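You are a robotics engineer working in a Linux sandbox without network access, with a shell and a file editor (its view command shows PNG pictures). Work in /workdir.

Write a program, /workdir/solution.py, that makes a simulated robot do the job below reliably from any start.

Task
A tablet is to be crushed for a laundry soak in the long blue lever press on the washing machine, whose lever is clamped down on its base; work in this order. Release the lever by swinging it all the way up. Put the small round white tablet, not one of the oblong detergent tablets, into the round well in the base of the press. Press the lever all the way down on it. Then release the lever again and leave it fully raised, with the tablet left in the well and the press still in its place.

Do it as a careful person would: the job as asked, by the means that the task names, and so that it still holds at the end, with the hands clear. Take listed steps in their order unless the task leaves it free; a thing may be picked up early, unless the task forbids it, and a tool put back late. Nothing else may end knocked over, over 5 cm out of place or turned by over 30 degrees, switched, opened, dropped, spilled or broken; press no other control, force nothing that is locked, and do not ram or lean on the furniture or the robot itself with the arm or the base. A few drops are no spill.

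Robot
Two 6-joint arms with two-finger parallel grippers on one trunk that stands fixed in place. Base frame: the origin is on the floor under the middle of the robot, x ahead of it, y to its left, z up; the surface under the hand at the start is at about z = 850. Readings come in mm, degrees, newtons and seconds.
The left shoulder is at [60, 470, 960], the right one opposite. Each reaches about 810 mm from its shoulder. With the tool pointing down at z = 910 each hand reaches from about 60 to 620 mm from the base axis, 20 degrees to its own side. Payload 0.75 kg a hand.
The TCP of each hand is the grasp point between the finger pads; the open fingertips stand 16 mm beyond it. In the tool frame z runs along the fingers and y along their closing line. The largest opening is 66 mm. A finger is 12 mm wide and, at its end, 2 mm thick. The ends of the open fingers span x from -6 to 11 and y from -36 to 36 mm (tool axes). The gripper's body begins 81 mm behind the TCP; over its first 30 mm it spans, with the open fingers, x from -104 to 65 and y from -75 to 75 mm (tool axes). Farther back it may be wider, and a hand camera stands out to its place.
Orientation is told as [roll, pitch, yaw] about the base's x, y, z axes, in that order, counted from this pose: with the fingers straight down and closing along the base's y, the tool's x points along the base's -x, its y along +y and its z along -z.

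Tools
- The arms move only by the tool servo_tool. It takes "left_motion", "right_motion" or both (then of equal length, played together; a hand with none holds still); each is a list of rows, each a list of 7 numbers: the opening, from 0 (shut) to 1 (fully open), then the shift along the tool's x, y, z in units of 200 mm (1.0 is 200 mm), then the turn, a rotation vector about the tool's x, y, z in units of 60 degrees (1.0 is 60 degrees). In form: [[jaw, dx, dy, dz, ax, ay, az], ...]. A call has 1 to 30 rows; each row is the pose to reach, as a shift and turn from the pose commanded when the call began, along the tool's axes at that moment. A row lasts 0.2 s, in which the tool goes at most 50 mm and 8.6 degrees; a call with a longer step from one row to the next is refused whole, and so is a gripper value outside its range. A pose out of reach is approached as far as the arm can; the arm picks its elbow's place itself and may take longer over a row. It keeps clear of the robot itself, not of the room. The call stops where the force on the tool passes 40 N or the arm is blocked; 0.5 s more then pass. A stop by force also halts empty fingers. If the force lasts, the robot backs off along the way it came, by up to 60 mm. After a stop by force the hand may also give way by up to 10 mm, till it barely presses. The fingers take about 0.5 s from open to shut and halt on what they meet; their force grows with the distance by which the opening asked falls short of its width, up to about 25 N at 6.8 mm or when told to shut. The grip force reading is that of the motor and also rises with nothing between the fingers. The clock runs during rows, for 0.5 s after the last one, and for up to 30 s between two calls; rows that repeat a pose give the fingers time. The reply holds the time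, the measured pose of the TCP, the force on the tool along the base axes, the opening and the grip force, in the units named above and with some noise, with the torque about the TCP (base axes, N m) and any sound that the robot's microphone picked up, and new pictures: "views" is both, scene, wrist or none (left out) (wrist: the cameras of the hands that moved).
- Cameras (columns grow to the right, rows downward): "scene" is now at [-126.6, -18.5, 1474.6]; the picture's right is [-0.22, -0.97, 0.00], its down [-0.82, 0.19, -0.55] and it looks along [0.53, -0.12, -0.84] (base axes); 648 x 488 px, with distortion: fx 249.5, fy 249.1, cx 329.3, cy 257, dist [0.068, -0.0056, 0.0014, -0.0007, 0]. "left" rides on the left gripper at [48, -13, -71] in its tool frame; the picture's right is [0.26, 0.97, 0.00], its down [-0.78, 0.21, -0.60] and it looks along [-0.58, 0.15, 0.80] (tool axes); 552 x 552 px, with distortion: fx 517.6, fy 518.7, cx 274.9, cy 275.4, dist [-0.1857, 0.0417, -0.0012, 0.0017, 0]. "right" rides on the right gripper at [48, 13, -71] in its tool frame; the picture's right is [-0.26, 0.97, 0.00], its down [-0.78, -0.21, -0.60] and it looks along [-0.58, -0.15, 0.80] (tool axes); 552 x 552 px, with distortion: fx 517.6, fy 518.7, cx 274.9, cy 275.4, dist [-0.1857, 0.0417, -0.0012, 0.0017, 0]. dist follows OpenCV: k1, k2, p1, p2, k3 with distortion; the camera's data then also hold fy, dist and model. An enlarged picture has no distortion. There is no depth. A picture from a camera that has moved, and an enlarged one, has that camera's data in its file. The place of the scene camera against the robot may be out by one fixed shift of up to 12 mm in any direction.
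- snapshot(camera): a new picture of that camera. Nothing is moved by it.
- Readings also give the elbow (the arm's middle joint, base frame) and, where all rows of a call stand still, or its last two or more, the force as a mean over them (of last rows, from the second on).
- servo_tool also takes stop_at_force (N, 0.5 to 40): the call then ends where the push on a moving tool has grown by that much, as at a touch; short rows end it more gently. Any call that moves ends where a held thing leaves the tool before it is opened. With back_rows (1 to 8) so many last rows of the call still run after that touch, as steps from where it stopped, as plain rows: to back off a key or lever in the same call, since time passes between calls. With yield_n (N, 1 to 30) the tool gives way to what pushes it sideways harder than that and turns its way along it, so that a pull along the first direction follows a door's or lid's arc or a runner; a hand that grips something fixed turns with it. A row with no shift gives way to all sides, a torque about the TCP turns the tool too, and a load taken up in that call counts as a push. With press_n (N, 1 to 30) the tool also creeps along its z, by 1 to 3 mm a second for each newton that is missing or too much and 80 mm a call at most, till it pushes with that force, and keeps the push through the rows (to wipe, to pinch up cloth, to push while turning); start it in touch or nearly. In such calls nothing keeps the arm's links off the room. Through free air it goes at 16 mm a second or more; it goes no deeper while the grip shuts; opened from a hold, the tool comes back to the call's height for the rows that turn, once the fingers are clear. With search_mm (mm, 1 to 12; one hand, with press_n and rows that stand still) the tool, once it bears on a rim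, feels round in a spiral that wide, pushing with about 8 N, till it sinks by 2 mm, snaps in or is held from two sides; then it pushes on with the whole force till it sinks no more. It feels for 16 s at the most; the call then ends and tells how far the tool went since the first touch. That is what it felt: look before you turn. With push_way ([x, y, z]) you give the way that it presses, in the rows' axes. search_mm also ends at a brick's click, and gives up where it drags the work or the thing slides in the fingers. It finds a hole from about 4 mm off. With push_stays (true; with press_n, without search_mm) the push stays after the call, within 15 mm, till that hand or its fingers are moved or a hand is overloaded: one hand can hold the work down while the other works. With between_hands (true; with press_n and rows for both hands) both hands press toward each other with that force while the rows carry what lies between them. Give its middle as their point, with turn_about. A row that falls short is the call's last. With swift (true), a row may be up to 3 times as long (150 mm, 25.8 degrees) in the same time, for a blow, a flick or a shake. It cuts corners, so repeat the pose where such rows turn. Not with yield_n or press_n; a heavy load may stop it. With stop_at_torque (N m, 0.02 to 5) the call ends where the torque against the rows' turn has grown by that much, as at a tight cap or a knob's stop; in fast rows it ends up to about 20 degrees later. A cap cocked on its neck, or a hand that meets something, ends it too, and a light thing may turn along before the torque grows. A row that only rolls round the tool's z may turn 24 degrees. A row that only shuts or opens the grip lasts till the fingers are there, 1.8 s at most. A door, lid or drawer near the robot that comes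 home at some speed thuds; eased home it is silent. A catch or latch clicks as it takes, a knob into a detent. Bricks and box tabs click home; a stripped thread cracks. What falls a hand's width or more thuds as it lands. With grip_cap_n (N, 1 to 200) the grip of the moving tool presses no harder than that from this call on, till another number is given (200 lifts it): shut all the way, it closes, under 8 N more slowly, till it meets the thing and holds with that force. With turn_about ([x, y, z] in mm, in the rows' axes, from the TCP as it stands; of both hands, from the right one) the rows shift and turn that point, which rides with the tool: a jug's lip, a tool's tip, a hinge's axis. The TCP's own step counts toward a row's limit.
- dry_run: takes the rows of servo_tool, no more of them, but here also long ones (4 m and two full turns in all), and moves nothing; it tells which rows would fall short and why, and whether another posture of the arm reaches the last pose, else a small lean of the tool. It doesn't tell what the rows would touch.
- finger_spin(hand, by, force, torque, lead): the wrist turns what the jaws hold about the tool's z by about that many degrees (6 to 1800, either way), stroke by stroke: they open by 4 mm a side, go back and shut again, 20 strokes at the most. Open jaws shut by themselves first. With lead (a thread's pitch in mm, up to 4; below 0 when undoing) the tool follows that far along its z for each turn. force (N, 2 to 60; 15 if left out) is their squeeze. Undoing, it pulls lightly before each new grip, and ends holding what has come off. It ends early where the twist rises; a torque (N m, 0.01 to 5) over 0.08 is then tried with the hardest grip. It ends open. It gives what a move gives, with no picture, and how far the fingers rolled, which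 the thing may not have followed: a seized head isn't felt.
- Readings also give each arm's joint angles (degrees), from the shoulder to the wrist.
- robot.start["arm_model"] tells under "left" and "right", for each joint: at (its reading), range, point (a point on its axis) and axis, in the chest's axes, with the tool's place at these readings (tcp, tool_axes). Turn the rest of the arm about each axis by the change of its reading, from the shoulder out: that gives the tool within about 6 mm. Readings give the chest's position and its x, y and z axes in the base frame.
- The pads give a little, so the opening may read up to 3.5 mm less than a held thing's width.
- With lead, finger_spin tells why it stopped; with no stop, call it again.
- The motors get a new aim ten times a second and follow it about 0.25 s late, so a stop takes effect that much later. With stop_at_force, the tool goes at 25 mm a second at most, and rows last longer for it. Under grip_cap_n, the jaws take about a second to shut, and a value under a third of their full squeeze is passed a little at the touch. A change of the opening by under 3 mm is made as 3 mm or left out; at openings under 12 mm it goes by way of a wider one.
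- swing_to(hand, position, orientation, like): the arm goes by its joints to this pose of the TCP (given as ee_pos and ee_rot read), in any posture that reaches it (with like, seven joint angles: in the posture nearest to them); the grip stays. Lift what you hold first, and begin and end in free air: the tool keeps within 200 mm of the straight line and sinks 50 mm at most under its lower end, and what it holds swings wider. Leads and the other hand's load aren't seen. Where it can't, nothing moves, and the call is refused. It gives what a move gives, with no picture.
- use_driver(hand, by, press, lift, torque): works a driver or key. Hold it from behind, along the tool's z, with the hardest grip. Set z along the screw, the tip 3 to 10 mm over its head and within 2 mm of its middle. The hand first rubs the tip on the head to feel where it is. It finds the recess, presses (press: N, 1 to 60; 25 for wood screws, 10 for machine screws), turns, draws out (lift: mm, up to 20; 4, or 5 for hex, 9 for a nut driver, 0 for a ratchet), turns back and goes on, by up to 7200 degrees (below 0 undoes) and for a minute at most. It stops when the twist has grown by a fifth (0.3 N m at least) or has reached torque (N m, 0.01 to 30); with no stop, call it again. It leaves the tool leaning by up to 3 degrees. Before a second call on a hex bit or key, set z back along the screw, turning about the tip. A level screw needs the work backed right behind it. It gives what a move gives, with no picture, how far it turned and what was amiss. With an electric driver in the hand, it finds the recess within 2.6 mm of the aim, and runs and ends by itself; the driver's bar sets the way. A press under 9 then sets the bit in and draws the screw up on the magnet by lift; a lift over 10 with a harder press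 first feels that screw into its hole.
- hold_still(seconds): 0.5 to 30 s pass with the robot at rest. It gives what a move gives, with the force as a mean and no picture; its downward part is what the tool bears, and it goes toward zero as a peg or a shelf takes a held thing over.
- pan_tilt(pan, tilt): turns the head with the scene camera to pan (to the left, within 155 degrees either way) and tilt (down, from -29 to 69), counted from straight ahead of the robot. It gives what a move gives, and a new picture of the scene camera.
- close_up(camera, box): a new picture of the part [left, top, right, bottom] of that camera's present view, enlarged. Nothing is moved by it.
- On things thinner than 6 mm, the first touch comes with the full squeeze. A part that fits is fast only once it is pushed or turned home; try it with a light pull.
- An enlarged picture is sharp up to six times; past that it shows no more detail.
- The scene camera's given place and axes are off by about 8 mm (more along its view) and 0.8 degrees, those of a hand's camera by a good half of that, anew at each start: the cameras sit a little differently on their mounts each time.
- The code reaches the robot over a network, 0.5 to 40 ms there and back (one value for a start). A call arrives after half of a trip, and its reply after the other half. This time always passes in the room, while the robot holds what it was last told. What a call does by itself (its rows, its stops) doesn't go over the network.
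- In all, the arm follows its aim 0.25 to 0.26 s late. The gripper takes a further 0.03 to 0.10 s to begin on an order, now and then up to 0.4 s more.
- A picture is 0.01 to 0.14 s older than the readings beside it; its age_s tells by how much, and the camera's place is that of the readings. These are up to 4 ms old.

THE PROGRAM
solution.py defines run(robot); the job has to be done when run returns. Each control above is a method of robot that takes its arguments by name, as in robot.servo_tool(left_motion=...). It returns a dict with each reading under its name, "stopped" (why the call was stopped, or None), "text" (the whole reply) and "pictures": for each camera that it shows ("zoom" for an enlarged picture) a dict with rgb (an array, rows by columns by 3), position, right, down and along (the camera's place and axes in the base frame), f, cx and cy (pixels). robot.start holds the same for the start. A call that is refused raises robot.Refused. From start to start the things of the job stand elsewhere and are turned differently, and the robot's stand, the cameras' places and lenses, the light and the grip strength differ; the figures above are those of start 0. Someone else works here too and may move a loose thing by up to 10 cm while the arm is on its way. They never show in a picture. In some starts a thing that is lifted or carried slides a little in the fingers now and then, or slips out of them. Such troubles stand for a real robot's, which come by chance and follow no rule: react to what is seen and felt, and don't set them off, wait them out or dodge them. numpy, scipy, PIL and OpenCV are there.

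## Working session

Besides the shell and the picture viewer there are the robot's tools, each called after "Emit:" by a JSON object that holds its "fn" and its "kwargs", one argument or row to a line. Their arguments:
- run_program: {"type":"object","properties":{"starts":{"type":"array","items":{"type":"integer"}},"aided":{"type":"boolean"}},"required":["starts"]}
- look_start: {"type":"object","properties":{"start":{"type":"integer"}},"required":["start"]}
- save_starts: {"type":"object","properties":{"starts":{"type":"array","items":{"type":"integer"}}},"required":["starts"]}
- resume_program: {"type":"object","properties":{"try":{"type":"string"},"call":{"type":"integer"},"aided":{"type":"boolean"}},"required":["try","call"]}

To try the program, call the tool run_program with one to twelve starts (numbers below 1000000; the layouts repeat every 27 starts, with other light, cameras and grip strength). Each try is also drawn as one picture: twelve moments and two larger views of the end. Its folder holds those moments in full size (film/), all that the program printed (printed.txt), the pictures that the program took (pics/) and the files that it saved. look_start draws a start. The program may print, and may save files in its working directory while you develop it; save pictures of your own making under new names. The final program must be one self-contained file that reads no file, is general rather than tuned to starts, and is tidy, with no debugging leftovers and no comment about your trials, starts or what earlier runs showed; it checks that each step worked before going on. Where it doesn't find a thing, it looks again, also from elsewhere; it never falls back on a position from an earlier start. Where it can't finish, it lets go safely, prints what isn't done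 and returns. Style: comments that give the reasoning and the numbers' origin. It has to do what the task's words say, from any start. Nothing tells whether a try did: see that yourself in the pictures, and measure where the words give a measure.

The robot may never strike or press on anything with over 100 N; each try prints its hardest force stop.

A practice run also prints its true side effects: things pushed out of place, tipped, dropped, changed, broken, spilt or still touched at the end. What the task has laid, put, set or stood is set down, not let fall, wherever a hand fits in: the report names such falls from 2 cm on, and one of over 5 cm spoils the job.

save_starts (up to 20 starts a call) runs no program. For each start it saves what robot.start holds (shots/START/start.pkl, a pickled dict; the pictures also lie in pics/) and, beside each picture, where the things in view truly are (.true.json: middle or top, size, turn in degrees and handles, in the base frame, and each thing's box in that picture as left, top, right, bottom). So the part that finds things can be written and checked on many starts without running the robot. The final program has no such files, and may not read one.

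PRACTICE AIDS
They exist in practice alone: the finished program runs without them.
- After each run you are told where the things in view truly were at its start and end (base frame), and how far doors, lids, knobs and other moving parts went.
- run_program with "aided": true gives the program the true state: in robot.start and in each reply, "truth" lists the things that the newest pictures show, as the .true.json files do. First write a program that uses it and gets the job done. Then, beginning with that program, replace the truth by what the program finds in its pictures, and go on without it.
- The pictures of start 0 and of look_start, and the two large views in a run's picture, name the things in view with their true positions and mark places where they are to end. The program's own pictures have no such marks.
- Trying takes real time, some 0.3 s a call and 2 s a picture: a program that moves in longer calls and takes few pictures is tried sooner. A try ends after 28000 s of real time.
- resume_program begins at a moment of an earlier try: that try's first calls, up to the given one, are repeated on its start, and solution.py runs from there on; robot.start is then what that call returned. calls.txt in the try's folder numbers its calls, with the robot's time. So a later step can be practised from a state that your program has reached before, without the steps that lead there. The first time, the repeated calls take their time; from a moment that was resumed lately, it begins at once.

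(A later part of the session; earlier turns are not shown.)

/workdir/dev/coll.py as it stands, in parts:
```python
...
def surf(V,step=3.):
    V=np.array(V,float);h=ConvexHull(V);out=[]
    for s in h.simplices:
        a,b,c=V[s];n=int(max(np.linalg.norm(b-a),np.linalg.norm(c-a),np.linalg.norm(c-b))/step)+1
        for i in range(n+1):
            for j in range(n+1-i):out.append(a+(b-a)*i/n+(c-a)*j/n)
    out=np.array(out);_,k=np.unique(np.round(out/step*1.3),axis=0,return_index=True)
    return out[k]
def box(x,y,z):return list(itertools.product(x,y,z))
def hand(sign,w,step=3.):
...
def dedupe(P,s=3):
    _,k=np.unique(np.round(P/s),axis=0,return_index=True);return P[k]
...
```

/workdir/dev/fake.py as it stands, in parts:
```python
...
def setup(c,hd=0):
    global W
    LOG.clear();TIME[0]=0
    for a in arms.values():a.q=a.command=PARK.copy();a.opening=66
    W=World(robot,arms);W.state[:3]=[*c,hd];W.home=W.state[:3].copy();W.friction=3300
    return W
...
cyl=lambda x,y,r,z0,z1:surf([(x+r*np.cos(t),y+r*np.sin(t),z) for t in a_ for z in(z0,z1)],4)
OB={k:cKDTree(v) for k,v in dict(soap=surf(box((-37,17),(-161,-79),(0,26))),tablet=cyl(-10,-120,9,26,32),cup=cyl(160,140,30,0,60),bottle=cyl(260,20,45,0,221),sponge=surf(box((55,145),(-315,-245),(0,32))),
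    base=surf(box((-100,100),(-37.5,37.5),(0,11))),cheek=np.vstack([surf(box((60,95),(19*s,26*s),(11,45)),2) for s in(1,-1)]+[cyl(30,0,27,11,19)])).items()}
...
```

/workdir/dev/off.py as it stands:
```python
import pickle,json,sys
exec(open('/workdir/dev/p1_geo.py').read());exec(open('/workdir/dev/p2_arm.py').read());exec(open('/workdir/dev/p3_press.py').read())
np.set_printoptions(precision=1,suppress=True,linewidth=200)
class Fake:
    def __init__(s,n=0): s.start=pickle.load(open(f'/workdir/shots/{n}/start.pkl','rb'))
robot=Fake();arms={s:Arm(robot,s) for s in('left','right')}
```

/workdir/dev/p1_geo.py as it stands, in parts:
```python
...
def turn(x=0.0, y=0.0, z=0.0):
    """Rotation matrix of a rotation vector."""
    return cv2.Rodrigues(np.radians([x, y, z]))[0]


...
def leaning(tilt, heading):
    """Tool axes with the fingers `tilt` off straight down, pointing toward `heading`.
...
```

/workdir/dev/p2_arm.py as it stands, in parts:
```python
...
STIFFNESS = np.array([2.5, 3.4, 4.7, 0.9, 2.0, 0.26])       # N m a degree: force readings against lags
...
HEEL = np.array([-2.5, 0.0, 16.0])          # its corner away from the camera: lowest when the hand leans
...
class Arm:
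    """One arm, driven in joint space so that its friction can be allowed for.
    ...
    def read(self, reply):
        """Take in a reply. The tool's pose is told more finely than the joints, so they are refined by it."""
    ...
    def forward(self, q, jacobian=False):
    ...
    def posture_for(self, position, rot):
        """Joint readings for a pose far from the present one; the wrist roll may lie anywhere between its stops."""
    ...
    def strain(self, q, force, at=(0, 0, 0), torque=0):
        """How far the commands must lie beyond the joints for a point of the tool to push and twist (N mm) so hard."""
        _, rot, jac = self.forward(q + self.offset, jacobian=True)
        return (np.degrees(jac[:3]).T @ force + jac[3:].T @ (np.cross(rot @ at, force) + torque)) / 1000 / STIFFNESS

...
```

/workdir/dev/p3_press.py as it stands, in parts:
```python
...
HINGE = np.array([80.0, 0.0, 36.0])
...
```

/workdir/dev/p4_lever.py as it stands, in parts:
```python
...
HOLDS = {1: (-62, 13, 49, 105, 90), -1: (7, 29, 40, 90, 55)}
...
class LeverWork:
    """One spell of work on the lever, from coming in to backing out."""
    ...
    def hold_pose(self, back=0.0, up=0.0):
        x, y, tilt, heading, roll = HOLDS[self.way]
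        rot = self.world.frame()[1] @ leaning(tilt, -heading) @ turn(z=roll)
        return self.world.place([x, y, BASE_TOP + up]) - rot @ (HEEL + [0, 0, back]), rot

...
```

```bash
cd /workdir/dev; cat p3_press.py
```

```text
# ------------------------------------------------------------------ the press
# Its frame: origin on the machine's top under the middle of the base, x toward
# the hinge, z up. The sizes come from edge fits to pictures from all sides.

HINGE = np.array([80.0, 0.0, 36.0])
WELL = np.array([30.0, 0.0, 13.0])          # middle of the well's floor
RIM_RADIUS, RIM_Z = 27.3, 19.0              # outer top edge of the steel ring
RAM = np.array([-50.0, 0.0, -12.0])         # middle of the steel ram, from the hinge of the lowered lever
LEVER_TRAVEL = 100.0                        # from clamped down to its upper stop
LEVER = 1                                   # its place in press_parts
CUBE = np.array([[x, y, z] for x in (-1, 1) for y in (-1, 1) for z in (-1, 1)])


def press_parts(angle):
    """Base, lever and the two cheeks as rounded boxes: middle, half sizes, rounding, axes."""
    flat, swung = np.eye(3), turn(y=angle)
    return [(np.array([0, 0, 5.0]), np.array([100, 37.5, 5.0]), 3.5, flat),
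            (HINGE + swung @ [-90, 0, 1.0], np.array([100.3, 15, 5.2]), 3.5, swung),
            (np.array([78, 22.4, 26.0]), np.array([17.5, 3.7, 18]), 2.0, flat),
            (np.array([78, -22.4, 26.0]), np.array([17.5, 3.7, 18]), 2.0, flat)]


def crosses(eye, points, part):
    """Whether the lines of sight through these points meet a box."""
    middle, half, _, axes = part
    start, ways = (eye - middle) @ axes, (points - eye) @ axes + 1e-9
    a, b = (-half - start) / ways, (half - start) / ways
    return np.minimum(a, b).max(axis=1) < np.maximum(a, b).min(axis=1)


def contour_marks(eye, parts):
    """Marks, 4 mm apart, on the box edges that bound each part as seen from `eye`: part, edge's axis, place."""
    marks = []
    for index, (middle, half, rounding, axes) in enumerate(parts):
        local, core = (eye - middle) @ axes, half - rounding
        for axis in range(3):
            i, j = (axis + 1) % 3, (axis + 2) % 3
            count = max(1, int(core[axis] / 2))
            for si, sj in ((-1, -1), (-1, 1), (1, -1), (1, 1)):
                if (si * local[i] > core[i]) != (sj * local[j] > core[j]):
                    place = np.zeros((count, 3))
                    place[:, i], place[:, j], place[:, axis] = si, sj, (2 * np.arange(count) + 1) / count - 1
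                    marks += [(index, axis, *p) for p in place]
    return np.array(marks)


def contour(eye, parts, marks):
    """The points where lines of sight graze the rounded edges at these marks, outward normals, edge directions."""
    index, axis = marks[:, :2].astype(int).T
    middle, half, rounding, axes = (np.array(column)[index] for column in zip(*parts))
    core = middle + np.einsum("nij,nj->ni", axes, marks[:, 2:] * (half - rounding[:, None]))
    along = axes[np.arange(len(axis)), :, axis]
    normals = unit(np.cross(along, core - eye))
    normals *= np.sign((normals * (core - middle)).sum(axis=1))[:, None]
    return core + rounding[:, None] * normals, normals, along


def balanced(rgb):
    """The picture with its colour cast taken out, by its light grey parts."""
    rgb = rgb.astype(float)
    high, low = rgb.max(axis=2), rgb.min(axis=2)
    grey = (high > 110) & (high < 250) & (high - low < 0.2 * high)
    if grey.sum() < 500:
        return rgb
    cast = np.median(rgb[grey], axis=0)
    return rgb * cast.mean() / cast


def blueness(rgb):
    rgb = balanced(rgb)
    return gaussian_filter(rgb[..., 2] - rgb[..., 0], 1)


def silhouette(camera, angle, shape):
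    """Mask of the press, for a camera given in the frame of the press."""
    mask = np.zeros(shape, np.uint8)
    for middle, half, _, axes in press_parts(angle):
        corners = camera.project(middle + (CUBE * half) @ axes.T)
        cv2.fillConvexPoly(mask, cv2.convexHull(np.clip(corners, -3000, 3000).astype(np.int32)), 1)
    return mask


def rough_press(camera, angles):
    """The x, y, heading and lever angle at which the silhouette best covers the strong blue of a picture, or None."""
    strong = (blueness(camera.picture["rgb"]) > 45).astype(np.float32)
    best, best_score = None, 0.5            # the steel parts cost it up to 0.3; other blue things score under 0.4
    for heading, angle in product(range(-40, 41, 8), angles):
        origin = camera.on_level(np.array(strong.shape[::-1]) * [0.5, 0.6], TOP_Z)[0]
        for _ in range(3):                  # drawn anew at each better place, for the perspective
            model = silhouette(camera.within(origin, turn(z=heading)), angle, strong.shape).astype(np.float32)
            halo = cv2.dilate(model, np.ones((21, 21), np.uint8))
            u, v, width, height = cv2.boundingRect(halo.astype(np.uint8))
            if width == 0:
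                break
            match = cv2.matchTemplate(strong, (2 * model - halo)[v:v + height, u:u + width], cv2.TM_CCORR)
            _, score, _, corner = cv2.minMaxLoc(match)
            origin = camera.on_level(camera.project(origin) + np.subtract(corner, (u, v)), TOP_Z)[0]
        else:
            score /= max(model.sum(), 3000)                 # a sliver at the picture's edge doesn't count
            if score > best_score:
                best, best_score = [*origin[:2], heading, angle], score
    return best


class PressEdges:
    """The edges of the press that a camera should see: its outline, and the far half of the well's rim."""

    def __init__(self, camera, angle, blue, hidden):
        self.blue, self.hidden = blue, hidden
        eye, parts = camera.position, press_parts(angle)
        ram = (HINGE + parts[LEVER][3] @ RAM, np.array([18, 18, 9.0]), 0, parts[LEVER][3])
        marks = contour_marks(eye, parts)
        points, outward, along = contour(eye, parts, marks)
        free = ~crosses(eye, points, ram) | (np.linalg.norm(points - eye, axis=1) < np.linalg.norm(ram[0] - eye) - 20)
        for index, part in enumerate(parts):
            free &= (marks[:, 0] == index) | ~crosses(eye, points + 1.5 * outward, part)
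        around = np.radians(np.arange(0, 360, 8))
        spokes = np.column_stack([np.cos(around), np.sin(around), 0 * around])
        rim = [WELL[0], 0, RIM_Z] + RIM_RADIUS * spokes
        far = ((rim - eye) * spokes).sum(axis=1) > 0
        for part in parts[1:] + [ram]:
            far &= ~crosses(eye, rim + 1.5 * spokes, part) & ~crosses(eye, rim - 1.5 * spokes, part)
        across = unit(np.cross(np.cross(UP, spokes), rim - eye))
        inward = -across * np.sign((across * spokes).sum(axis=1))[:, None]     # from blue to steel
        self.marks, self.rim = marks[free], rim[far]
        points, outward = np.vstack([points[free], rim[far]]), np.vstack([outward[free], inward[far]])
        self.pixels = camera.project(points)
        self.normals = unit(camera.project(points + 0.5 * outward) - self.pixels)
        self.expected = (sample(hidden, self.pixels) == 0) & ((points - eye) @ camera.axes[:, 2] > 20)
        # Pixels of outline that each mark stands for: few where an edge is seen end-on.
        along = np.vstack([along[free], np.cross(UP, spokes)[far]])
        self.lengths = np.linalg.norm(camera.project(points + 4 * along) - self.pixels, axis=1) * self.expected
        # An edge fits within 2 px, or from close by within the 1.5 mm to which the model's roundings are good.
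        self.tolerance = np.maximum(2.0, 1.5 * camera.focal[0] / np.linalg.norm(points - eye, axis=1))
        self.on_lever = np.r_[self.marks[:, 0] == LEVER, np.zeros(len(self.rim), bool)]
        self.found, self.edges = self.expected, self.pixels

    def seek(self, reach):
        """Find each edge by itself, within `reach` pixels."""
        def blue_to_other(inside, outside):
            return ((sample(self.blue, inside) > 22) & (sample(self.blue, outside) < 28)
                    & (sample(self.hidden, inside) == 0) & (sample(self.hidden, outside) == 0))

        found, self.edges = find_steps(-self.blue, self.pixels, self.normals, reach, 4, blue_to_other)
        self.found = found & self.expected

    def seek_whole(self, reach):
        """Shift the outline as a whole to where it best has blue inside and none outside."""
        shifts = np.array(list(product(range(-reach, reach + 1, 8), repeat=2)))
        pixels, normals = self.pixels[self.expected] + shifts[:, None], self.normals[self.expected]
        score = sum((sample(self.blue, pixels - gap * normals) > 40) & (sample(self.blue, pixels + gap * normals) < 28)
                    for gap in (8, 16, 30)) @ self.lengths[self.expected]
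        self.edges = self.pixels + shifts[np.argmax(score - 0.5 * np.linalg.norm(shifts, axis=1))]

    def misfit(self, camera, angle):
        """Pixels from each edge of the model to the one found; 0 where none was."""
        points = np.vstack([contour(camera.position, press_parts(angle), self.marks)[0], self.rim])
        return np.where(self.found, ((camera.project(points) - self.edges) * self.normals).sum(axis=1), 0)


class World:
    """A Kalman estimate of the press's place and of the errors of the robot's own readings.

    Every look at the press refines both, so a hand that has looked at it from
    close by knows its fingertips against the press to about a millimetre.
    """

    PRESS, SCENE = slice(0, 3), slice(3, 9)                 # x, y, heading; shift and turn of the scene camera
    OFFSETS = {"left": slice(9, 15), "right": slice(15, 21)}
    # What the robot's data sheet allows the scene camera, and joint offsets
    # that give the hands its few millimetres and 2 to 6 degrees.
    SPREAD = np.array([30, 30, 10] + [10, 10, 10, 0.8, 0.8, 0.8] + [0.7, 0.7, 1.0, 2.5, 2.5, 3.0] * 2)
    # What those offsets leave unexplained in a single look.
    LOOK_SPREAD = np.array([0.5, 0.5, 0.5, 0.25, 0.25, 0.25])

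    def __init__(self, robot, arms):
        self.robot, self.arms = robot, arms
        self.state = np.zeros(21)
        self.covariance = np.diag(self.SPREAD ** 2)
        self.angle = 0.0
        self.home, self.touched = None, False               # where the press stood until it was first touched
        self.looked_from = {side: arm.q for side, arm in arms.items()}

    def frame(self, state=None):
        x, y, heading = (self.state if state is None else state)[self.PRESS]
        return np.array([x, y, TOP_Z]), turn(z=heading)

    def place(self, point):
        """A point of the press in the base frame."""
        origin, rot = self.frame()
        return origin + rot @ point

    def scene_camera(self, picture, state=None):
        return Camera(picture).nudged((self.state if state is None else state)[self.SCENE])

    def loosen(self, shift, heading):
        """Allow for the press having moved since the last look."""
        self.covariance[self.PRESS, self.PRESS] += np.diag([shift ** 2, shift ** 2, heading ** 2])

    def update(self, picture, arm=None, angle_spread=1.0):
        """Fit the press in a hand's picture, or with no arm in a scene picture. False if it doesn't fit."""
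        blue = blueness(picture["rgb"])
        hidden = arm.finger_mask(blue.shape) if arm else np.zeros(blue.shape)
        hidden = np.maximum(hidden, cv2.morphologyEx(((picture["rgb"].max(axis=2) < 70) & (blue < 8)).astype(float),
                                                     cv2.MORPH_OPEN, np.ones((15, 15))))     # the other hand
        if arm:                             # the offsets change with the posture, so the newest look counts most
            own, moved = self.OFFSETS[arm.side], np.abs(arm.q - self.looked_from[arm.side]).max()
            self.covariance[own, own] += np.diag(self.SPREAD[own] * min(moved / 100, 0.5)) ** 2
            self.looked_from[arm.side] = arm.q
        prior = np.r_[self.state, np.zeros(6), np.clip(self.angle, 0, LEVER_TRAVEL)]
        covariance = np.diag(np.r_[np.zeros(21), self.LOOK_SPREAD * (1 if arm else 0.1), angle_spread] ** 2)
        covariance[:21, :21] = self.covariance
        root = np.linalg.cholesky(covariance)
        about = arm.pose[0] if arm else None

        def unpack(z):
            s = prior + root @ z
            camera = arm.camera(picture, s[self.OFFSETS[arm.side]]) if arm else self.scene_camera(picture, s)
            return camera.nudged(s[21:27], about).within(*self.frame(s)), s[27]

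        def refine(wide, angle_guess):
            z = np.r_[np.zeros(27), angle_guess]
            for reach in wide + (40, 24, 12, 6, 4):
                edges = PressEdges(*unpack(z), blue, hidden)
                if reach in wide:
                    edges.seek_whole(reach)
                else:
                    edges.seek(reach)
                for _ in range(4):                          # Gauss-Newton with Cauchy weights
                    misfit = edges.misfit(*unpack(z))
                    jac = np.array([edges.misfit(*unpack(z + 1e-3 * e)) - misfit for e in np.eye(len(z))]).T / 1e-3
                    weight = np.minimum(edges.lengths / 6, 1) / ((reach / 5) ** 2 + misfit ** 2)
                    information = jac.T @ (jac * weight[:, None]) + np.eye(len(z))
                    z = z - np.linalg.solve(information, jac.T @ (weight * misfit) + z)
            edges.seek(10)
            fitting = edges.lengths * (edges.found & (np.abs(edges.misfit(*unpack(z))) < edges.tolerance))
            # The share of the outline that fits, lever and rest alike; 250 px is the least that is trusted.
            share = min(fitting.sum() / max(edges.lengths.sum(), 250),
                        (fitting[edges.on_lever].sum() + 60) / (edges.lengths[edges.on_lever].sum() + 60))
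            return share - z @ z / 400, z, information, (unpack(z), edges, fitting > 0, z, share)

        # Before its first look a hand can be 25 mm off, which takes the wide search.
        fits = []
        for start in (((), 0), ((144, 64), 0), ((64,), 1.5), ((64,), -1.5)):
            fits.append(refine(*start))
            if fits[-1][0] > 0.88:
                break
        quality, z, information, self.debug = max(fits, key=lambda fit: fit[0])
        self.debug += ([round(f[0], 2) for f in fits],)
        if quality < 0.5:
            return False
        result = prior + root @ z
        self.state, self.angle = result[:21], result[27]
        self.covariance = (root @ np.linalg.solve(information, root.T))[:21, :21]
        for side, hand in self.arms.items():
            hand.offset = self.state[self.OFFSETS[side]]
        if not self.touched:
            self.home = self.state[self.PRESS].copy()
        return True

    def look(self, arm, angle_spread=1.0):
        """Refine the estimate by a hand's picture; a second one is fitted more freely."""
        if not self.update(arm.snapshot(), arm, angle_spread):
            self.loosen(8, 3)
            check(self.update(arm.snapshot(), arm, 2 * angle_spread), "the press isn't where it was")

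    def touch(self):
        self.touched = True

    def side_view(self, arm):
        """A hand's pose that has base and lever in one picture, from 330 mm. It tells the lever's angle best."""
        rot = self.frame()[1] @ leaning(24, -arm.sign * 75) @ turn(z=180)
        eye = self.place([25, 0, 80]) - 330 * rot @ arm.mount.axes[:, 2]
        return eye - rot @ arm.mount.position, rot

    def zoom(self, points, margin):
        """An enlarged scene picture round these points of the room."""
        height, width = self.overview["rgb"].shape[:2]
        pixels = self.scene_camera(self.overview).project(points)
        low, high = pixels.min(axis=0) - margin, pixels.max(axis=0) + margin
        box = np.clip(np.r_[low, high], 0, [width, height, width, height])
        return self.robot.close_up(camera="scene", box=[int(v) for v in box])["pictures"]["zoom"]

    def survey(self):
        """Find the press in the scene camera, with both hands out of the way; from other head poses if need be."""
        wide = [[x, y, TOP_Z + z] for x in (250, 680) for y in (-200, 200) for z in (0, 150)]
        angles, angle_spread = [self.angle], 3.0
        for pan, tilt in ((0, 45), (0, 45), (20, 35), (-20, 55)):
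            self.overview = self.robot.pan_tilt(pan=pan, tilt=tilt)["pictures"]["scene"]
            found = rough_press(self.scene_camera(self.zoom(wide, 0)), angles)
            if found is not None:
                if np.linalg.norm(found[:2] - self.state[:2]) > 15 or abs(found[2] - self.state[2]) > 8:
                    self.state[self.PRESS] = found[:3]
                    self.loosen(20, 6)
                self.loosen(8, 3)
                self.angle = found[3]
                corners = [self.place(middle + axes @ (corner * half))
                           for middle, half, _, axes in press_parts(self.angle) for corner in CUBE]
                if self.update(self.zoom(corners, 14), angle_spread=angle_spread):
                    return
            angles, angle_spread = np.arange(0, LEVER_TRAVEL + 1, 10), 8.0
        raise Trouble("the press isn't to be seen")
```

```bash
cd /workdir/dev; cat p4_pinch.py | sed -n 150,280p; cat fake.py t_plan.py coll.py; cat ../runs/048_start8/printed.txt
```

```text
        if self.holder in self.exits:
            self.holder.go(self.exits[self.holder][0])
            self.holder.park()
        if self.hand in self.exits:
            self.hand.opening = FULL_OPEN
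            self.hand.go(*self.exits[self.hand])

    def fingertip(self):
        position, rot = self.holder.pose
        return position + rot @ HEEL

    def grip(self):
        """Where the pads are about the hinge: the lever's angle, their radius, their distance from its plane."""
        position, rot = self.hand.pose
        x, y, z = (position + rot @ PAD - self.world.place(HINGE)) @ self.world.frame()[1]
        return np.degrees(np.arctan2(z, -x) - self.spot[2] / -self.spot[0]), np.hypot(x, z), y

    def stroke(self, aim):
        """One call: take up the force, move the lever to `aim`, ease off.

        The wrist never rests under load, since at rest the joints' friction
        can show in the force reading in any direction.
        """
        world, hand, holder, way = self.world, self.hand, self.holder, self.way
        centre, (first, radius, aside), rot = world.place(HINGE), self.grip(), world.frame()[1]
        pinned, tip = holder.q, self.fingertip()
        start, end = self.tilts()
        # Rows: 3 to load, 6 to move, 3 to unload, and one to come to rest.
        rows, knots = np.arange(1, 14), [0, 3, 9, 12]
        angles = np.interp(rows, knots, [first, first, aim, aim])
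        tilts = np.interp(rows, knots, [start, start + 2.5 * way, end - 2.5 * way, end])
        loads = np.interp(rows, knots, [0, 1, 1, 0])
        # Held off its middle line, the press turns by some 2 degrees a stroke unless the hand steers it back.
        astray = world.state[world.PRESS] - world.home
        veer = -np.clip(astray[1] + np.radians(astray[2]) * (HINGE[0] - radius * np.cos(np.radians(aim))), -2, 2)
        q, lag, commands, holds = hand.q, hand.command - hand.q - SAG, [], []
        for angle, tilt, load, steer in zip(angles, tilts, loads, np.minimum(rows / 4, 1)):
            spoke = turn(y=angle) @ [-radius, aside + veer * steer, self.spot[2]]
            axes = turn(z=-np.clip(astray[2], -4, 4) * steer) @ self.lever_axes(angle, tilt)
            ahead, miss = hand.joints_for(centre + rot @ spoke - axes @ PAD, axes, q)
            check(miss < 8, "the lever is out of reach")
            push, pressing = self.forces(angle, HINGE + spoke, load)
            lag, q = np.clip(lag + 10 * (ahead - q), -DRAG, DRAG), ahead
            commands.append(q + SAG + lag + hand.strain(q, push, PAD))
            holds.append(pinned + SAG + holder.strain(pinned, pressing, HEEL))
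        undisturbed = play({hand: commands, holder: holds})
        world.state[:2] += (self.fingertip() - tip)[:2]     # the press goes with the fingertip
        world.loosen(5, 2)
        reached = self.grip()[0]
        world.angle = np.clip(reached - 1.5 * way, 0, LEVER_TRAVEL)         # less the pads' creep
        print(f'f{self.force:.0f} {first:.0f}>{aim:.0f} {np.round(self.grip())} w{hand.width:.0f} H{np.round(self.fingertip()-tip)}',tru(world))
        check(undisturbed, "a stroke was stopped")
        check(self.fingertip()[2] > tip[2] - 5, "the fingertip slid off the base")
        if way * (self.goal - aim) > 0:     # the arm gives about 1.1 N for each degree that the lever stays behind
            self.force = np.clip(self.force + 1.1 * way * (aim - reached), 3, 30)

    def forces(self, angle, pads, load):
        """The forces with which the two hands are to push, at this share of the lever's load."""
        way, (x, y, *_), rot = self.way, self.hold, self.world.frame()[1]
        # A lever that is pulled down tips and drags the press; leaning on the hinge offsets both.
        lean = np.interp(angle, [0, 30, 100], [0, 0.3, 0.6]) if way < 0 else np.interp(angle, [70, 95], [0, 0.3])
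        push = self.force * turn(y=angle) @ [lean, 0, way]
        # The hold balances the moment about the base's far end, or about the machine's edge under its near end.
        edge = 100 if way > 0 else -80
        tipping = way * np.cross(pads - [edge, 0, 0], push)[1] - WEIGHT * abs(edge)
        down = np.clip(max(tipping / abs(edge - x) + 2, 1.4 * abs(push[0])), 16, MOST_DOWN)
        borne = down + WEIGHT - push[2]
        # Off the middle line it also rolls the press; a side pull keeps the base's load within 20 mm of that line.
        push[1] = -self.holder.sign * np.clip((y * down - 20 * borne) / pads[2], 0, 6)
        # The fingertip pushes back only with what the machine's top doesn't take, or it would skid.
        back = -way * np.clip(abs(push[0]) - (SLIDING if way > 0 else 0.22) * borne, 0, 0.45 * down) * rot[:, 0]
        # Along its reach the holding arm is stiff anyhow; 5 N outward keep that part of its reading near zero.
        across = unit(np.cross(UP, self.fingertip() - self.holder.shoulder))
        pressing = -down * UP + (back @ across) * across + 5 * (way > 0) * np.cross(across, UP)
        return load * rot @ push, load * pressing - (1 - load) * RESTING * UP

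    def work(self):
        """Stroke by stroke until the lever was pushed home (True) or the hands must change roles (False)."""
        world, way = self.world, self.way
        self.come_in()
        aim = world.angle
        for _ in range(14):
            if not self.pinning:
                self.face_base(80)
            self.face_lever()
            end, side, hold = self.stage()
            if side != self.holder.side:
                return False
            if hold != self.hold:
                self.unpin()
                self.hold = hold
                self.face_base(80)
            if not self.pinning:
                self.pin()
            self.recentre()
            if way * (aim - self.goal) > PAST_STOP[way > 0] - 2 and abs(self.goal - world.angle) < 3:
                return True
            self.pinch()
            aim = world.angle + way * min(STROKE, way * (end - world.angle))
            self.stroke(aim)
            self.let_go()
            # Only the holding hand sees the base of a high lever, and only when it has let go.
            if world.angle > 50:
                self.unpin()
        raise Slip("the lever hardly moves")

PAST_STOP = (4.0, 8.0)


def swing_lever(world, goal, force):
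    """Swing the lever to one of its stops and see that it is there. Returns the force that it took."""
    for _ in range(8):
        job = LeverWork(world, goal, force)
        try:
            try:
                pushed_home = job.work()
            finally:
                job.back_out()
                force = job.force
            world.look(job.hand, angle_spread=4)
            print(f'side view {world.angle:.1f} {world.state[:3]-world.home}',tru(world))
            job.hand.park()
            if pushed_home and abs(world.angle - goal) < 1.5:
                return force
        except Slip as slip:
            print(f"lever: {slip}; looking again")
            job.hand.park()
            world.survey()
    raise Trouble(f"the lever stands at {world.angle:.0f} degrees instead of {goal:.0f}")
# kinematic stand-in: records hand poses of the whole plan, reports reach and clearance
exec(open('/workdir/dev/coll.py').read())
exec(open('/workdir/dev/p4_lever.py').read())
import os
if os.path.exists('/workdir/dev/p5_tablet.py'):exec(open('/workdir/dev/p5_tablet.py').read())
tru=lambda w:''
LOG=[];TAG=['']
_strain=Arm.strain
Arm.strain=lambda s,q,*a,**k:np.zeros(6)
DRAG=DRAG*0;SAG=SAG*0
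def play(moves,**o):
    A=list(moves);T=0
    for step in np.stack([moves[a] for a in A],axis=1):
        n=1
        for a,c in zip(A,step):
            (p0,r0),(p1,r1)=a.forward(a.q),a.forward(c);n=max(n,int(max(np.linalg.norm(p1-p0)/48,np.linalg.norm(rotvec(r1@r0.T))/8.3))+1)
        T+=.2*n
        for a,c in zip(A,step):a.q=a.command=c;a.width=a.opening
        LOG.append((TAG[0],W.angle,{s:(a.q.copy(),a.opening) for s,a in arms.items()},[a.side for a in A]))
    TIME[0]+=T+.5
    return True
TIME=[0]
def _swing(s,q):s.q=s.command=q;TIME[0]+=1
Arm.swing=_swing
def _look(s,arm,angle_spread=1):TIME[0]+=1.5
World.look=_look
def setup(c,hd=0):
    global W
    LOG.clear();TIME[0]=0
    for a in arms.values():a.q=a.command=PARK.copy();a.opening=66
    W=World(robot,arms);W.state[:3]=[*c,hd];W.home=W.state[:3].copy();W.friction=3300
    return W
HC={}
def hpts(sign,w):
    k=(sign,round(w))
    if k not in HC:
        P=hand(sign,w,5.);HC[k]=(np.vstack(list(P.values())),np.concatenate([[n]*len(v) for n,v in P.items()]))
    return HC[k]
a_=np.radians(np.arange(0,360,15))
cyl=lambda x,y,r,z0,z1:surf([(x+r*np.cos(t),y+r*np.sin(t),z) for t in a_ for z in(z0,z1)],4)
OB={k:cKDTree(v) for k,v in dict(soap=surf(box((-37,17),(-161,-79),(0,26))),tablet=cyl(-10,-120,9,26,32),cup=cyl(160,140,30,0,60),bottle=cyl(260,20,45,0,221),sponge=surf(box((55,145),(-315,-245),(0,32))),
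    base=surf(box((-100,100),(-37.5,37.5),(0,11))),cheek=np.vstack([surf(box((60,95),(19*s,26*s),(11,45)),2) for s in(1,-1)]+[cyl(30,0,27,11,19)])).items()}
LEV=cKDTree(np.vstack([surf(box((-190,10),(-15,15),(-4,6))),cyl(-50,0,18,-21,-4)]))
def report(limit=14):
    O,Rp=W.frame();res={}
    for tag,ang,st,mov in LOG:
        P={}
        for s,(q,w) in st.items():
            p,R=arms[s].forward(q);pts,names=hpts(arms[s].sign,w);P[s]=((p+pts@R.T-O)@Rp,names,p+pts@R.T)
        def put(k,d,names):
            i=d.argmin();key=(tag,k)
            if d[i]<res.get(key,(99,))[0]:res[key]=(round(d[i]),str(names[i]))
        for s in mov:
            X,names,G=P[s];body=~np.char.startswith(names,'tip')
            for k,T in OB.items():put(s[0]+'-'+k,T.query(X[body],distance_upper_bound=40)[0],names[body])
            put(s[0]+'-top',X[body,2],names[body])
            put(s[0]+'-rtable',np.hypot(np.maximum(G[:,0]-150,0),np.maximum(G[:,2]-893,0)),names)
            if 'stroke' not in tag:
                b2=body&~np.char.startswith(names,'fing') if 'in' in tag else body
                put(s[0]+'-lever',LEV.query((X[b2]-HINGE)@turn(y=ang),distance_upper_bound=40)[0],names[b2])
            q=st[s][0];m=np.minimum(q-arms[s].limits[0],arms[s].limits[1]-q);put(s[0]+'-limit',m+8,[f'j{i+1}' for i in range(6)])
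        put('hands',cKDTree(P['left'][0]).query(P['right'][0],distance_upper_bound=40)[0],P['right'][1])
    return {k:v for k,v in res.items() if v[0]<limit and k[1]!='l-base'}
exec(open('/workdir/dev/fake.py').read())
import io,contextlib
def wrap(name):
    f=getattr(LeverWork,name)
    def g(s,*a,**k):
        old=TAG[0];TAG[0]=(old+'.' if old else '')+name[:7]+('+' if s.way>0 else '-')*(not old)
        try:return f(s,*a,**k)
        finally:TAG[0]=old
    setattr(LeverWork,name,g)
for n in('pin','unpin','come_in','stroke','by_its_end','as_spanner','side_look','withdraw'):wrap(n)
def job(c):
    W=setup(c);msg=''
    try:
      with contextlib.redirect_stdout(io.StringIO()):
        j=LeverWork(W,100);j.side_look();j.pin();j.by_its_end(30);j.side_look();j.as_spanner(103);j.side_look();j.unpin()
        j=LeverWork(W,0);j.side_look();j.pin();j.as_spanner(33);j.side_look();j.by_its_end(-3);j.side_look();j.unpin()
    except Slip as e:msg=f'SLIP {e} {LOG[-1][0]}'
    return f'{c} t={TIME[0]:.0f} {msg}\n'+''.join(f'    {k} {v}\n' for k,v in report().items())
from multiprocessing import Pool
for o in Pool(2).map(job,[(383,0),(400,-50),(490,3),(401,50),(462,50),(475,-50)]):print(o,end='')
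exec(open('/workdir/dev/off.py').read())
from scipy.spatial import cKDTree, ConvexHull
import itertools
def surf(V,step=3.):
    V=np.array(V,float);h=ConvexHull(V);out=[]
    for s in h.simplices:
        a,b,c=V[s];n=int(max(np.linalg.norm(b-a),np.linalg.norm(c-a),np.linalg.norm(c-b))/step)+1
        for i in range(n+1):
            for j in range(n+1-i):out.append(a+(b-a)*i/n+(c-a)*j/n)
    out=np.array(out);_,k=np.unique(np.round(out/step*1.3),axis=0,return_index=True)
    return out[k]
def box(x,y,z):return list(itertools.product(x,y,z))
def hand(sign,w,step=3.):
    P={}
    for s in(1,-1):
        f1=box((-2.5,8),(0,2),(16,))+box((-6,12),(0,6.7),(-2,))
        f2=box((-6,12),(0,6.7),(-2,))+box((-30,30),(0,28),(-55,-81))
        P[f'tip{s}']=(surf(f1,step/2)+[0,w/2,0])*[1,s,1];P[f'fing{s}']=(surf(f2,step)+[0,w/2,0])*[1,s,1]
    P['rail']=surf(box((-40,33),(-75,75),(-110,-81)),step)
    P['cam']=surf(box((33,65),(-13*sign-13,-13*sign+13),(-100,-66)),step)
    P['brk']=surf(box((-117,-40),(-22,22),(-140,-93)),step)
    P['wrist']=surf(box((-30,30),(-30,30),(-230,-110)),step*1.5)
    return P
def under(t,h): return turn(z=h)@turn(y=-t)@TOOL_DOWN
def lever_pose(th,t,sign,r=178,psi1=25):
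    psi=np.interp(th,[50,100],[0,psi1])
    return HINGE+turn(y=th)@[-r,0,1],turn(*(turn(y=th)@[sign*psi,0,0]))@under(t,0)
def dedupe(P,s=3):
    _,k=np.unique(np.round(P/s),axis=0,return_index=True);return P[k]
def obstacles(hs,th0=0):
    O={}
    L=surf(box((-190,10),(-15,15),(-4,6)))
    O['lever']=dedupe(np.vstack([HINGE+L@turn(y=th).T for th in np.arange(th0,101,2)]))
    H=np.vstack(list(hand(-hs,30,4).values()));H2=np.vstack(list(hand(-hs,44,4).values()))
    S=[]
    for th in np.arange(th0,101,4):
        for t in(58,70,82):
            p,R=lever_pose(th,t,-hs);S.append(p+H@R.T)
    for th in(th0,100):
        p,R=lever_pose(th,58 if th==th0 else 80,-hs);S.append(p+H2@R.T)
    S=np.vstack(S);O['lhand']=dedupe(S[S[:,1]*hs>0])
    O['soap']=np.vstack([surf(box((-37,17),(-161,-79),(0,26))),surf(box((-19,-1),(-129,-111),(26,32)))])
    a=np.radians(np.arange(0,360,15))
    O['cup']=surf([(160+30*np.cos(x),140+30*np.sin(x),z) for x in a for z in(0,60)])
    O['button']=surf(box((-3,23),(87,113),(0,4)))
    O['cheek']=np.vstack([surf(box((60,95),(19*s,26*s),(11,45)),2) for s in(1,-1)]+[surf([(30+27.3*np.cos(x),27.3*np.sin(x),z) for x in a for z in(11,19)],2)])
    return {k:cKDTree(v) for k,v in O.items()}
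TIP=np.array([2.7,0,17])
def hold_pose(hs,X,y,t,hd,roll):
    R=leaning(t,-hs*hd)@turn(z=hs*roll)
    return np.array([X,hs*y,11])-R@TIP,R
def clear(hs,O,P,*a):
    p,R=hold_pose(hs,*a);out={}
    pts=np.vstack(list(P.values()));W=p+pts@R.T;names=np.concatenate([[k]*len(v) for k,v in P.items()])
    for k,T in O.items():
        d=T.query(W,distance_upper_bound=30)[0];i=d.argmin();out[k]=(round(min(d[i],30),1),str(names[i]))
    m=~np.char.startswith(names,'tip')&~np.char.startswith(names,'fing');i=W[m,2].argmin();out['top']=(round(W[m,2][i],1),str(names[m][i]))
    return out
rest [10.3 -8.  13.9][ 0.  -0.1 -0.5  0.   0.   0. ]
  a30 r25.5 f3600 b0.3 2.4 L6 5.5 off[ 1. -2.] F15 H[-9.  5. 33.] [-0.  1. -0.] L-29.5 P490,4/0
  a40 r27.6 f3600 b0.6 -0.8 L6 5.0 off[ 1. -1.] F34 H[ 2.  0. 31.] [-0.  1. -0.] L-39.0 P490,4/0
stopped in row 5 (left hand): the force on the tool passed its limit at 40 N (the readings are from after the stop); the commanded pose is now the measured one
  a49 r26.2 f3522 b0.4 -0.1 L6 0.0 off[ 1. -2.] F5 H[-5.  3. -1.] [-0.  1.  0.] L-48.9 P490,4/0
  a58 r25.6 f3522 b-2.1 0.4 L6 6.4 off[7. 0.] F36 H[ 6.  2. 34.] [-5. -1. -0.] L-57.8 P495,4/1
stopped in row 5 (right hand): the arm was blocked; the commanded pose is now the measured one
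  a71 r28.1 f3141 b4.5 6.6 L6 0.0 off[8. 0.] F16 H[-6.  3. -0.] [-5. -2.  0.] L-63.0 P496,4/1
  a76 r30.2 f3141 b-0.0 1.4 L6 8.0 off[11. -3.] F34 H[ 5.  1. 36.] [-6. -2. -0.] L-68.0 P506,5/1
stopped in row 1 (right hand): the arm was blocked; the commanded pose is now the measured one
  a86 r31.6 f3506 b9.0 10.2 L6 0.0 off[12. -2.] F2 H[-4.  3.  0.] [-6. -2.  0.] L-68.3 P506,5/1
stopped in row 5 (left hand): the force on the tool passed its limit at 40 N (the readings are from after the stop); the commanded pose is now the measured one
  a87 r32.8 f3506 b3.5 8.5 L6 0.0 off[16. -3.] F25 H[-3.  1.  1.] [-10.  -4.   0.] L-70.4 P513,3/1
stopped in row 5 (left hand): the force on the tool passed its limit at 40 N (the readings are from after the stop); the commanded pose is now the measured one
  a94 r37.8 f3506 b3.8 7.3 L6 0.0 off[21. -6.] F27 H[-8.  4. -2.] [-12.  -3.  -2.] L-72.7 P519,3/1
  a100 r41.3 f3506 b1.2 0.4 L6 6.7 off[16. -3.] F37 H[ 4.  1. 31.] [-8. -2. -4.] L-80.1 P527,6/3
stopped in row 5 (right hand): the force on the tool passed its limit at 40 N (the readings are from after the stop); the commanded pose is now the measured one
  a109 r40.5 f3879 b-0.6 1.3 L6 0.0 off[ 9. -2.] F27 H[-3.  2. -0.] [-8. -1. -6.] L-89.5 P533,6/3
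stopped in row 4 (right hand): the force on the tool passed its limit at 40 N (the readings are from after the stop); the commanded pose is now the measured one
  a113 r42.4 f3879 b-0.3 1.4 L6 0.0 off[13. -3.] F28 H[-6.  5.  2.] [-8. -0. -8.] L-91.6 P535,6/4
stopped in row 3 (left hand): the force on the tool passed its limit at 40 N (the readings are from after the stop); the commanded pose is now the measured one
  a116 r44.2 f3879 b-5.4 0.2 L6 0.0 off[31. -7.] F38 H[-0.  2.  3.] [ -9.   1. -12.] L-93.2 P566,9/2
the lever is out of reach [ 27.   62.6  34.8  84.6  51.1 -21.3]
```

View /workdir/start0/pics/000_scene.png

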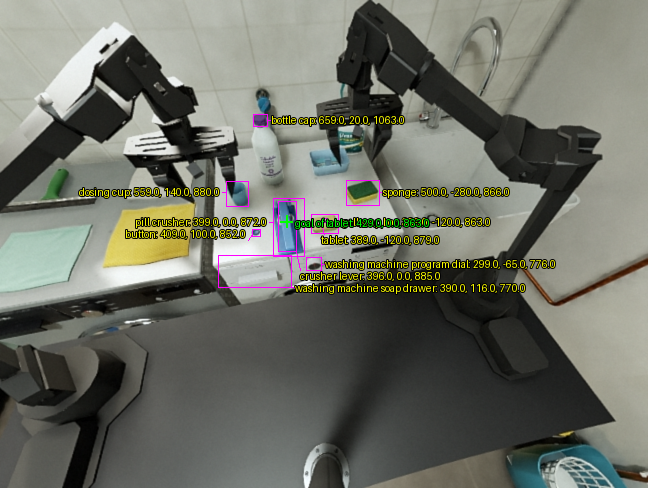

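```bash
cd /workdir/dev; cat off.py; cat > an31.py <<'EOF'
exec(open('/workdir/dev/fake.py').read())
Arm.strain=_strain
np.set_printoptions(precision=1,suppress=True,linewidth=200)
FR=np.array([0.2,1.2,0.45,0.2,0.3,0.2])*STIFFNESS
def reading(a,q,tau):
    _,rot,jac=a.forward(q,jacobian=True)
    J=np.vstack([np.degrees(jac[:3])/1000,jac[3:]])
    return np.linalg.solve(J.T,tau)[:3]
for c in[(383,0),(400,-50),(490,3),(401,50),(462,50),(475,-50)]:
  W=setup(c)
  for way,hold in((1,(-62,13,49,105,90)),(1,(-75,0,38,80,0)),(-1,(7,29,40,90,55))):
    HOLDS[way]=hold
    j=LeverWork(W,100*(way>0));a=j.holder
    q=a.posture_for(*j.hold_pose())
    F=np.array([-15*way,0,-38.])
    lag=a.strain(q,F,HEEL);tau=lag*STIFFNESS
    best=min(((np.linalg.norm(reading(a,q,tau+FR*[0,u,v,0,0,0])),u,v) for u in(-.7,-.35,0,.35,.7) for v in(-.7,-.35,0,.35,.7)))
    print(c,hold,'q',q.round(),'lag',lag,'best',np.round(best,2),'dF2',reading(a,q,FR*[0,1,0,0,0,0]),'dF3',reading(a,q,FR*[0,0,1,0,0,0]))
EOF
python3 an31.py
```

```text
import pickle,json,sys
exec(open('/workdir/dev/p1_geo.py').read());exec(open('/workdir/dev/p2_arm.py').read());exec(open('/workdir/dev/p3_press.py').read())
np.set_printoptions(precision=1,suppress=True,linewidth=200)
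class Fake:
    def __init__(s,n=0): s.start=pickle.load(open(f'/workdir/shots/{n}/start.pkl','rb'))
robot=Fake();arms={s:Arm(robot,s) for s in('left','right')}
(383, 0) (-62, 13, 49, 105, 90) q [ 45.  28. 102.  68.  45. -19.] lag [ 2.7  6.   3.3 -4.9  0.6  0.3] best [34.8 -0.7 -0.7] dF2 [ 7.3 -7.2 -8.6] dF3 [-6.9  6.9 -1. ]
(383, 0) (-75, 0, 38, 80, 0) q [ 57.  22. 105.  41.  22. 123.] lag [ 2.8  6.1  3.5 -1.2  2.8  0.1] best [34.8 -0.7 -0.7] dF2 [ 5.9 -8.9 -8.1] dF3 [-5.2  7.9 -1.7]
(383, 0) (7, 29, 40, 90, 55) q [43. 29. 95. 50. 38. 42.] lag [-2.6  5.7  2.  -3.8 -1.2  0.1] best [34.5 -0.7  0. ] dF2 [ 8.2 -7.6 -7.4] dF3 [-7.6  7.  -1.6]
(400, -50) (-62, 13, 49, 105, 90) q [ 48.  35.  88.  63.  45. -10.] lag [ 3.   6.6  3.4 -4.8  1.1  0.3] best [35.4 -0.7 -0.7] dF2 [ 7.7 -8.4 -7.6] dF3 [-7.5  8.3 -1. ]
(400, -50) (-75, 0, 38, 80, 0) q [ 58.  30.  91.  31.  26. 134.] lag [ 3.1  6.7  3.6 -0.8  3.   0.1] best [35.4 -0.7 -0.7] dF2 [ 6.1 -9.9 -7. ] dF3 [-5.7  9.2 -1.7]
(400, -50) (7, 29, 40, 90, 55) q [46. 37. 80. 44. 41. 52.] lag [-2.9  6.3  2.3 -4.3 -0.7  0.1] best [35.1 -0.7 -0.3] dF2 [ 8.9 -9.1 -6.5] dF3 [-8.5  8.7 -1.7]
(490, 3) (-62, 13, 49, 105, 90) q [ 36.  41.  78.  58.  56. -11.] lag [ 2.7  6.7  3.4 -5.6  1.   0.3] best [35.7 -0.7 -0.7] dF2 [10.3 -7.5 -7. ] dF3 [-10.2   7.4  -1.1]
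(490, 3) (-75, 0, 38, 80, 0) q [ 45.  33.  87.  39.  34. 118.] lag [ 2.8  6.8  3.7 -2.   2.7  0.1] best [35.5 -0.7 -0.7] dF2 [ 8.4 -8.6 -6.7] dF3 [-7.9  8.1 -1.8]
(490, 3) (7, 29, 40, 90, 55) q [35. 43. 68. 42. 52. 48.] lag [-2.6  6.4  2.2 -5.  -1.   0.1] best [35.  -0.7  0. ] dF2 [12.2 -8.4 -5.8] dF3 [-12.    8.3  -1.9]
(401, 50) (-62, 13, 49, 105, 90) q [ 38.  25. 107.  68.  49. -25.] lag [ 2.4  5.6  3.2 -5.3  0.3  0.3] best [34.6 -0.7 -0.7] dF2 [ 7.8 -6.1 -9. ] dF3 [-7.4  5.8 -1. ]
(401, 50) (-75, 0, 38, 80, 0) q [ 50.  18. 112.  50.  24. 108.] lag [ 2.5  5.8  3.5 -1.8  2.4  0.1] best [34.5 -0.7 -0.7] dF2 [ 6.7 -8.  -8.7] dF3 [-5.7  6.8 -1.7]
(401, 50) (7, 29, 40, 90, 55) q [ 36.  26. 100.  52.  41.  34.] lag [-2.3  5.4  1.8 -3.8 -1.6  0.1] best [34.  -0.7  0. ] dF2 [ 8.7 -6.4 -7.8] dF3 [-8.   5.8 -1.6]
(462, 50) (-62, 13, 49, 105, 90) q [ 33.  33.  93.  61.  55. -20.] lag [ 2.4  6.   3.2 -5.8  0.5  0.3] best [35.2 -0.7 -0.7] dF2 [ 9.1 -6.  -7.9] dF3 [-8.8  5.8 -1. ]
(462, 50) (-75, 0, 38, 80, 0) q [ 44.  24. 101.  46.  30. 108.] lag [ 2.5  6.2  3.6 -2.3  2.3  0.1] best [35.  -0.7 -0.7] dF2 [ 7.8 -7.5 -7.8] dF3 [-7.   6.7 -1.7]
(462, 50) (7, 29, 40, 90, 55) q [32. 34. 85. 47. 48. 38.] lag [-2.3  5.8  1.9 -4.4 -1.5  0.1] best [34.4 -0.7  0. ] dF2 [10.3 -6.4 -6.8] dF3 [-9.8  6.1 -1.6]
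(475, -50) (-62, 13, 49, 105, 90) q [42. 45. 70. 56. 54. -4.] lag [ 3.   7.   3.4 -5.2  1.4  0.3] best [35.8 -0.7 -0.7] dF2 [10.5 -9.4 -6.6] dF3 [-10.6   9.4  -1.2]
(475, -50) (-75, 0, 38, 80, 0) q [ 51.  38.  77.  32.  35. 130.] lag [ 3.1  7.2  3.7 -1.3  3.   0.1] best [35.8 -0.7 -0.7] dF2 [  8.4 -10.3  -6.2] dF3 [-8.   9.9 -1.9]
(475, -50) (7, 29, 40, 90, 55) q [40. 48. 59. 39. 52. 56.] lag [-2.9  6.8  2.4 -5.2 -0.5  0.1] best [35.3 -0.7 -0.3] dF2 [ 13.1 -11.   -5.3] dF3 [-13.   10.9  -2.1]
```

```bash
cd /workdir/dev; cat > an32.py <<'EOF'
exec(open('/workdir/dev/fake.py').read())
L=np.vstack([surf(box((-190,10),(-15,15),(-4,6))),cyl(-50,0,18,-21,-4)])
def sweep(a,b):return cKDTree(dedupe(np.vstack([HINGE+L@turn(y=t).T for t in np.arange(a,b+1,2)]),2))
CH=cKDTree(surf(box((60,95),(19,26),(11,45)),1.5));RING=cKDTree(np.array([(30+r*np.cos(t),r*np.sin(t),z) for t in np.radians(np.arange(0,360,3)) for r,z in((27.3,19),(20,19),(23.6,19),(27.3,15),(20,15))]))
P=hand(1,0,2.5);pts=np.vstack(list(P.values()));names=np.concatenate([[n]*len(v) for n,v in P.items()])
S=sweep(0,100);out=[]
body=~np.char.startswith(names,'tip')&~np.char.startswith(names,'fing')
for t in(40,44,48):
  for hd in(60,70,80):
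    for roll in(-30,-15,0,15,30):
      R=leaning(t,-hd)@turn(z=roll);X=np.array([54,24,11])+(pts-HEEL)@R.T
      d=S.query(X,distance_upper_bound=30)[0]
      # how far +x can the hand go until it meets the cheek
      m=(X[:,1]>19)&(X[:,1]<26)&(X[:,2]<45);i=np.where(m)[0][X[m,0].argmax()]
      print(t,hd,roll,f'lever {d.min():.0f} {names[d.argmin()]} body {d[body].min():.0f} top {X[body,2].min():.0f} cup {OB["cup"].query(X)[0].min():.0f} ring {RING.query(X)[0].min():.1f} gap {60-X[i,0]:.1f} at {X[i,1:].round()}')
EOF
python3 an32.py
```

```text
40 60 -30 lever 0 rail body 0 top 24 cup 45 ring 4.2 gap -3.1 at [22. 16.]
40 60 -15 lever 0 rail body 0 top 20 cup 51 ring 4.3 gap -1.7 at [26. 25.]
40 60 0 lever 2 rail body 2 top 21 cup 52 ring 2.9 gap 0.3 at [19. 19.]
40 60 15 lever 3 cam body 3 top 20 cup 46 ring 0.4 gap 2.8 at [19. 23.]
40 60 30 lever 1 cam body 1 top 24 cup 47 ring 0.2 gap 4.1 at [24. 12.]
40 70 -30 lever 2 rail body 2 top 24 cup 34 ring 5.0 gap -3.5 at [26. 22.]
40 70 -15 lever 7 tip1 body 7 top 20 cup 39 ring 4.4 gap -2.0 at [25. 26.]
40 70 0 lever 7 tip1 body 10 top 21 cup 36 ring 2.0 gap 0.2 at [25. 31.]
40 70 15 lever 6 cam body 6 top 20 cup 31 ring 0.3 gap 2.9 at [25. 37.]
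40 70 30 lever 3 cam body 3 top 24 cup 40 ring 0.4 gap 3.9 at [26. 13.]
40 80 -30 lever 8 tip1 body 11 top 24 cup 26 ring 5.1 gap -4.3 at [26. 24.]
40 80 -15 lever 7 tip1 body 15 top 20 cup 27 ring 3.4 gap -2.9 at [26. 29.]
40 80 0 lever 8 tip1 body 10 top 21 cup 20 ring 1.0 gap -0.5 at [26. 34.]
40 80 15 lever 8 tip-1 body 8 top 20 cup 23 ring 0.3 gap 2.7 at [25. 37.]
40 80 30 lever 5 cam body 5 top 24 cup 34 ring 0.4 gap 3.7 at [25. 13.]
44 60 -30 lever 1 rail body 1 top 13 cup 45 ring 4.5 gap -3.0 at [22. 17.]
44 60 -15 lever 3 rail body 3 top 9 cup 49 ring 4.5 gap -1.5 at [20. 18.]
44 60 0 lever 7 tip1 body 8 top 10 cup 51 ring 3.1 gap 0.5 at [19. 19.]
44 60 15 lever 7 tip1 body 9 top 9 cup 46 ring 0.5 gap 3.2 at [19. 20.]
44 60 30 lever 5 cam body 5 top 13 cup 45 ring 0.3 gap 4.1 at [24. 12.]
44 70 -30 lever 9 tip1 body 10 top 13 cup 31 ring 5.1 gap -3.2 at [26. 22.]
44 70 -15 lever 8 tip1 body 14 top 9 cup 37 ring 4.6 gap -1.6 at [26. 26.]
44 70 0 lever 8 tip1 body 17 top 10 cup 36 ring 2.2 gap 0.6 at [26. 31.]
44 70 15 lever 9 tip1 body 12 top 9 cup 29 ring 0.5 gap 3.9 at [25. 34.]
44 70 30 lever 7 tip1 body 10 top 13 cup 36 ring 0.2 gap 4.0 at [26. 13.]
44 80 -30 lever 9 tip1 body 19 top 13 cup 22 ring 5.2 gap -3.9 at [26. 23.]
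44 80 -15 lever 8 tip1 body 22 top 9 cup 25 ring 3.7 gap -1.8 at [24. 26.]
44 80 0 lever 9 tip1 body 17 top 10 cup 20 ring 1.1 gap 0.4 at [25. 31.]
44 80 15 lever 9 tip1 body 15 top 9 cup 18 ring 0.3 gap 3.5 at [26. 33.]
44 80 30 lever 7 tip1 body 13 top 13 cup 33 ring 0.3 gap 3.7 at [25. 13.]
48 60 -30 lever 8 rail body 8 top 2 cup 45 ring 4.5 gap -2.8 at [23. 17.]
48 60 -15 lever 9 rail body 9 top -2 cup 48 ring 4.6 gap -1.2 at [21. 18.]
48 60 0 lever 8 tip1 body 13 top -1 cup 51 ring 3.2 gap 0.8 at [20. 20.]
48 60 15 lever 8 tip1 body 15 top -2 cup 47 ring 0.7 gap 3.4 at [19. 19.]
48 60 30 lever 7 tip1 body 11 top 2 cup 44 ring 0.5 gap 4.2 at [24. 12.]
48 70 -30 lever 10 tip1 body 18 top 2 cup 29 ring 5.2 gap -2.8 at [26. 21.]
48 70 -15 lever 9 tip1 body 21 top -2 cup 35 ring 4.7 gap -1.2 at [26. 25.]
48 70 0 lever 9 tip1 body 24 top -1 cup 35 ring 2.4 gap 1.3 at [25. 27.]
48 70 15 lever 9 tip1 body 19 top -2 cup 29 ring 0.4 gap 4.1 at [26. 12.]
48 70 30 lever 8 tip1 body 18 top 2 cup 33 ring 0.4 gap 4.1 at [26. 13.]
48 80 -30 lever 10 tip1 body 27 top 2 cup 19 ring 5.3 gap -3.4 at [26. 22.]
48 80 -15 lever 9 tip1 body 29 top -2 cup 23 ring 3.8 gap -1.7 at [25. 26.]
48 80 0 lever 10 tip1 body 25 top -1 cup 20 ring 1.4 gap 0.7 at [26. 30.]
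48 80 15 lever 9 tip1 body 23 top -2 cup 15 ring 0.5 gap 3.7 at [26. 13.]
48 80 30 lever 7 tip1 body 20 top 2 cup 27 ring 0.3 gap 3.8 at [25. 13.]
```

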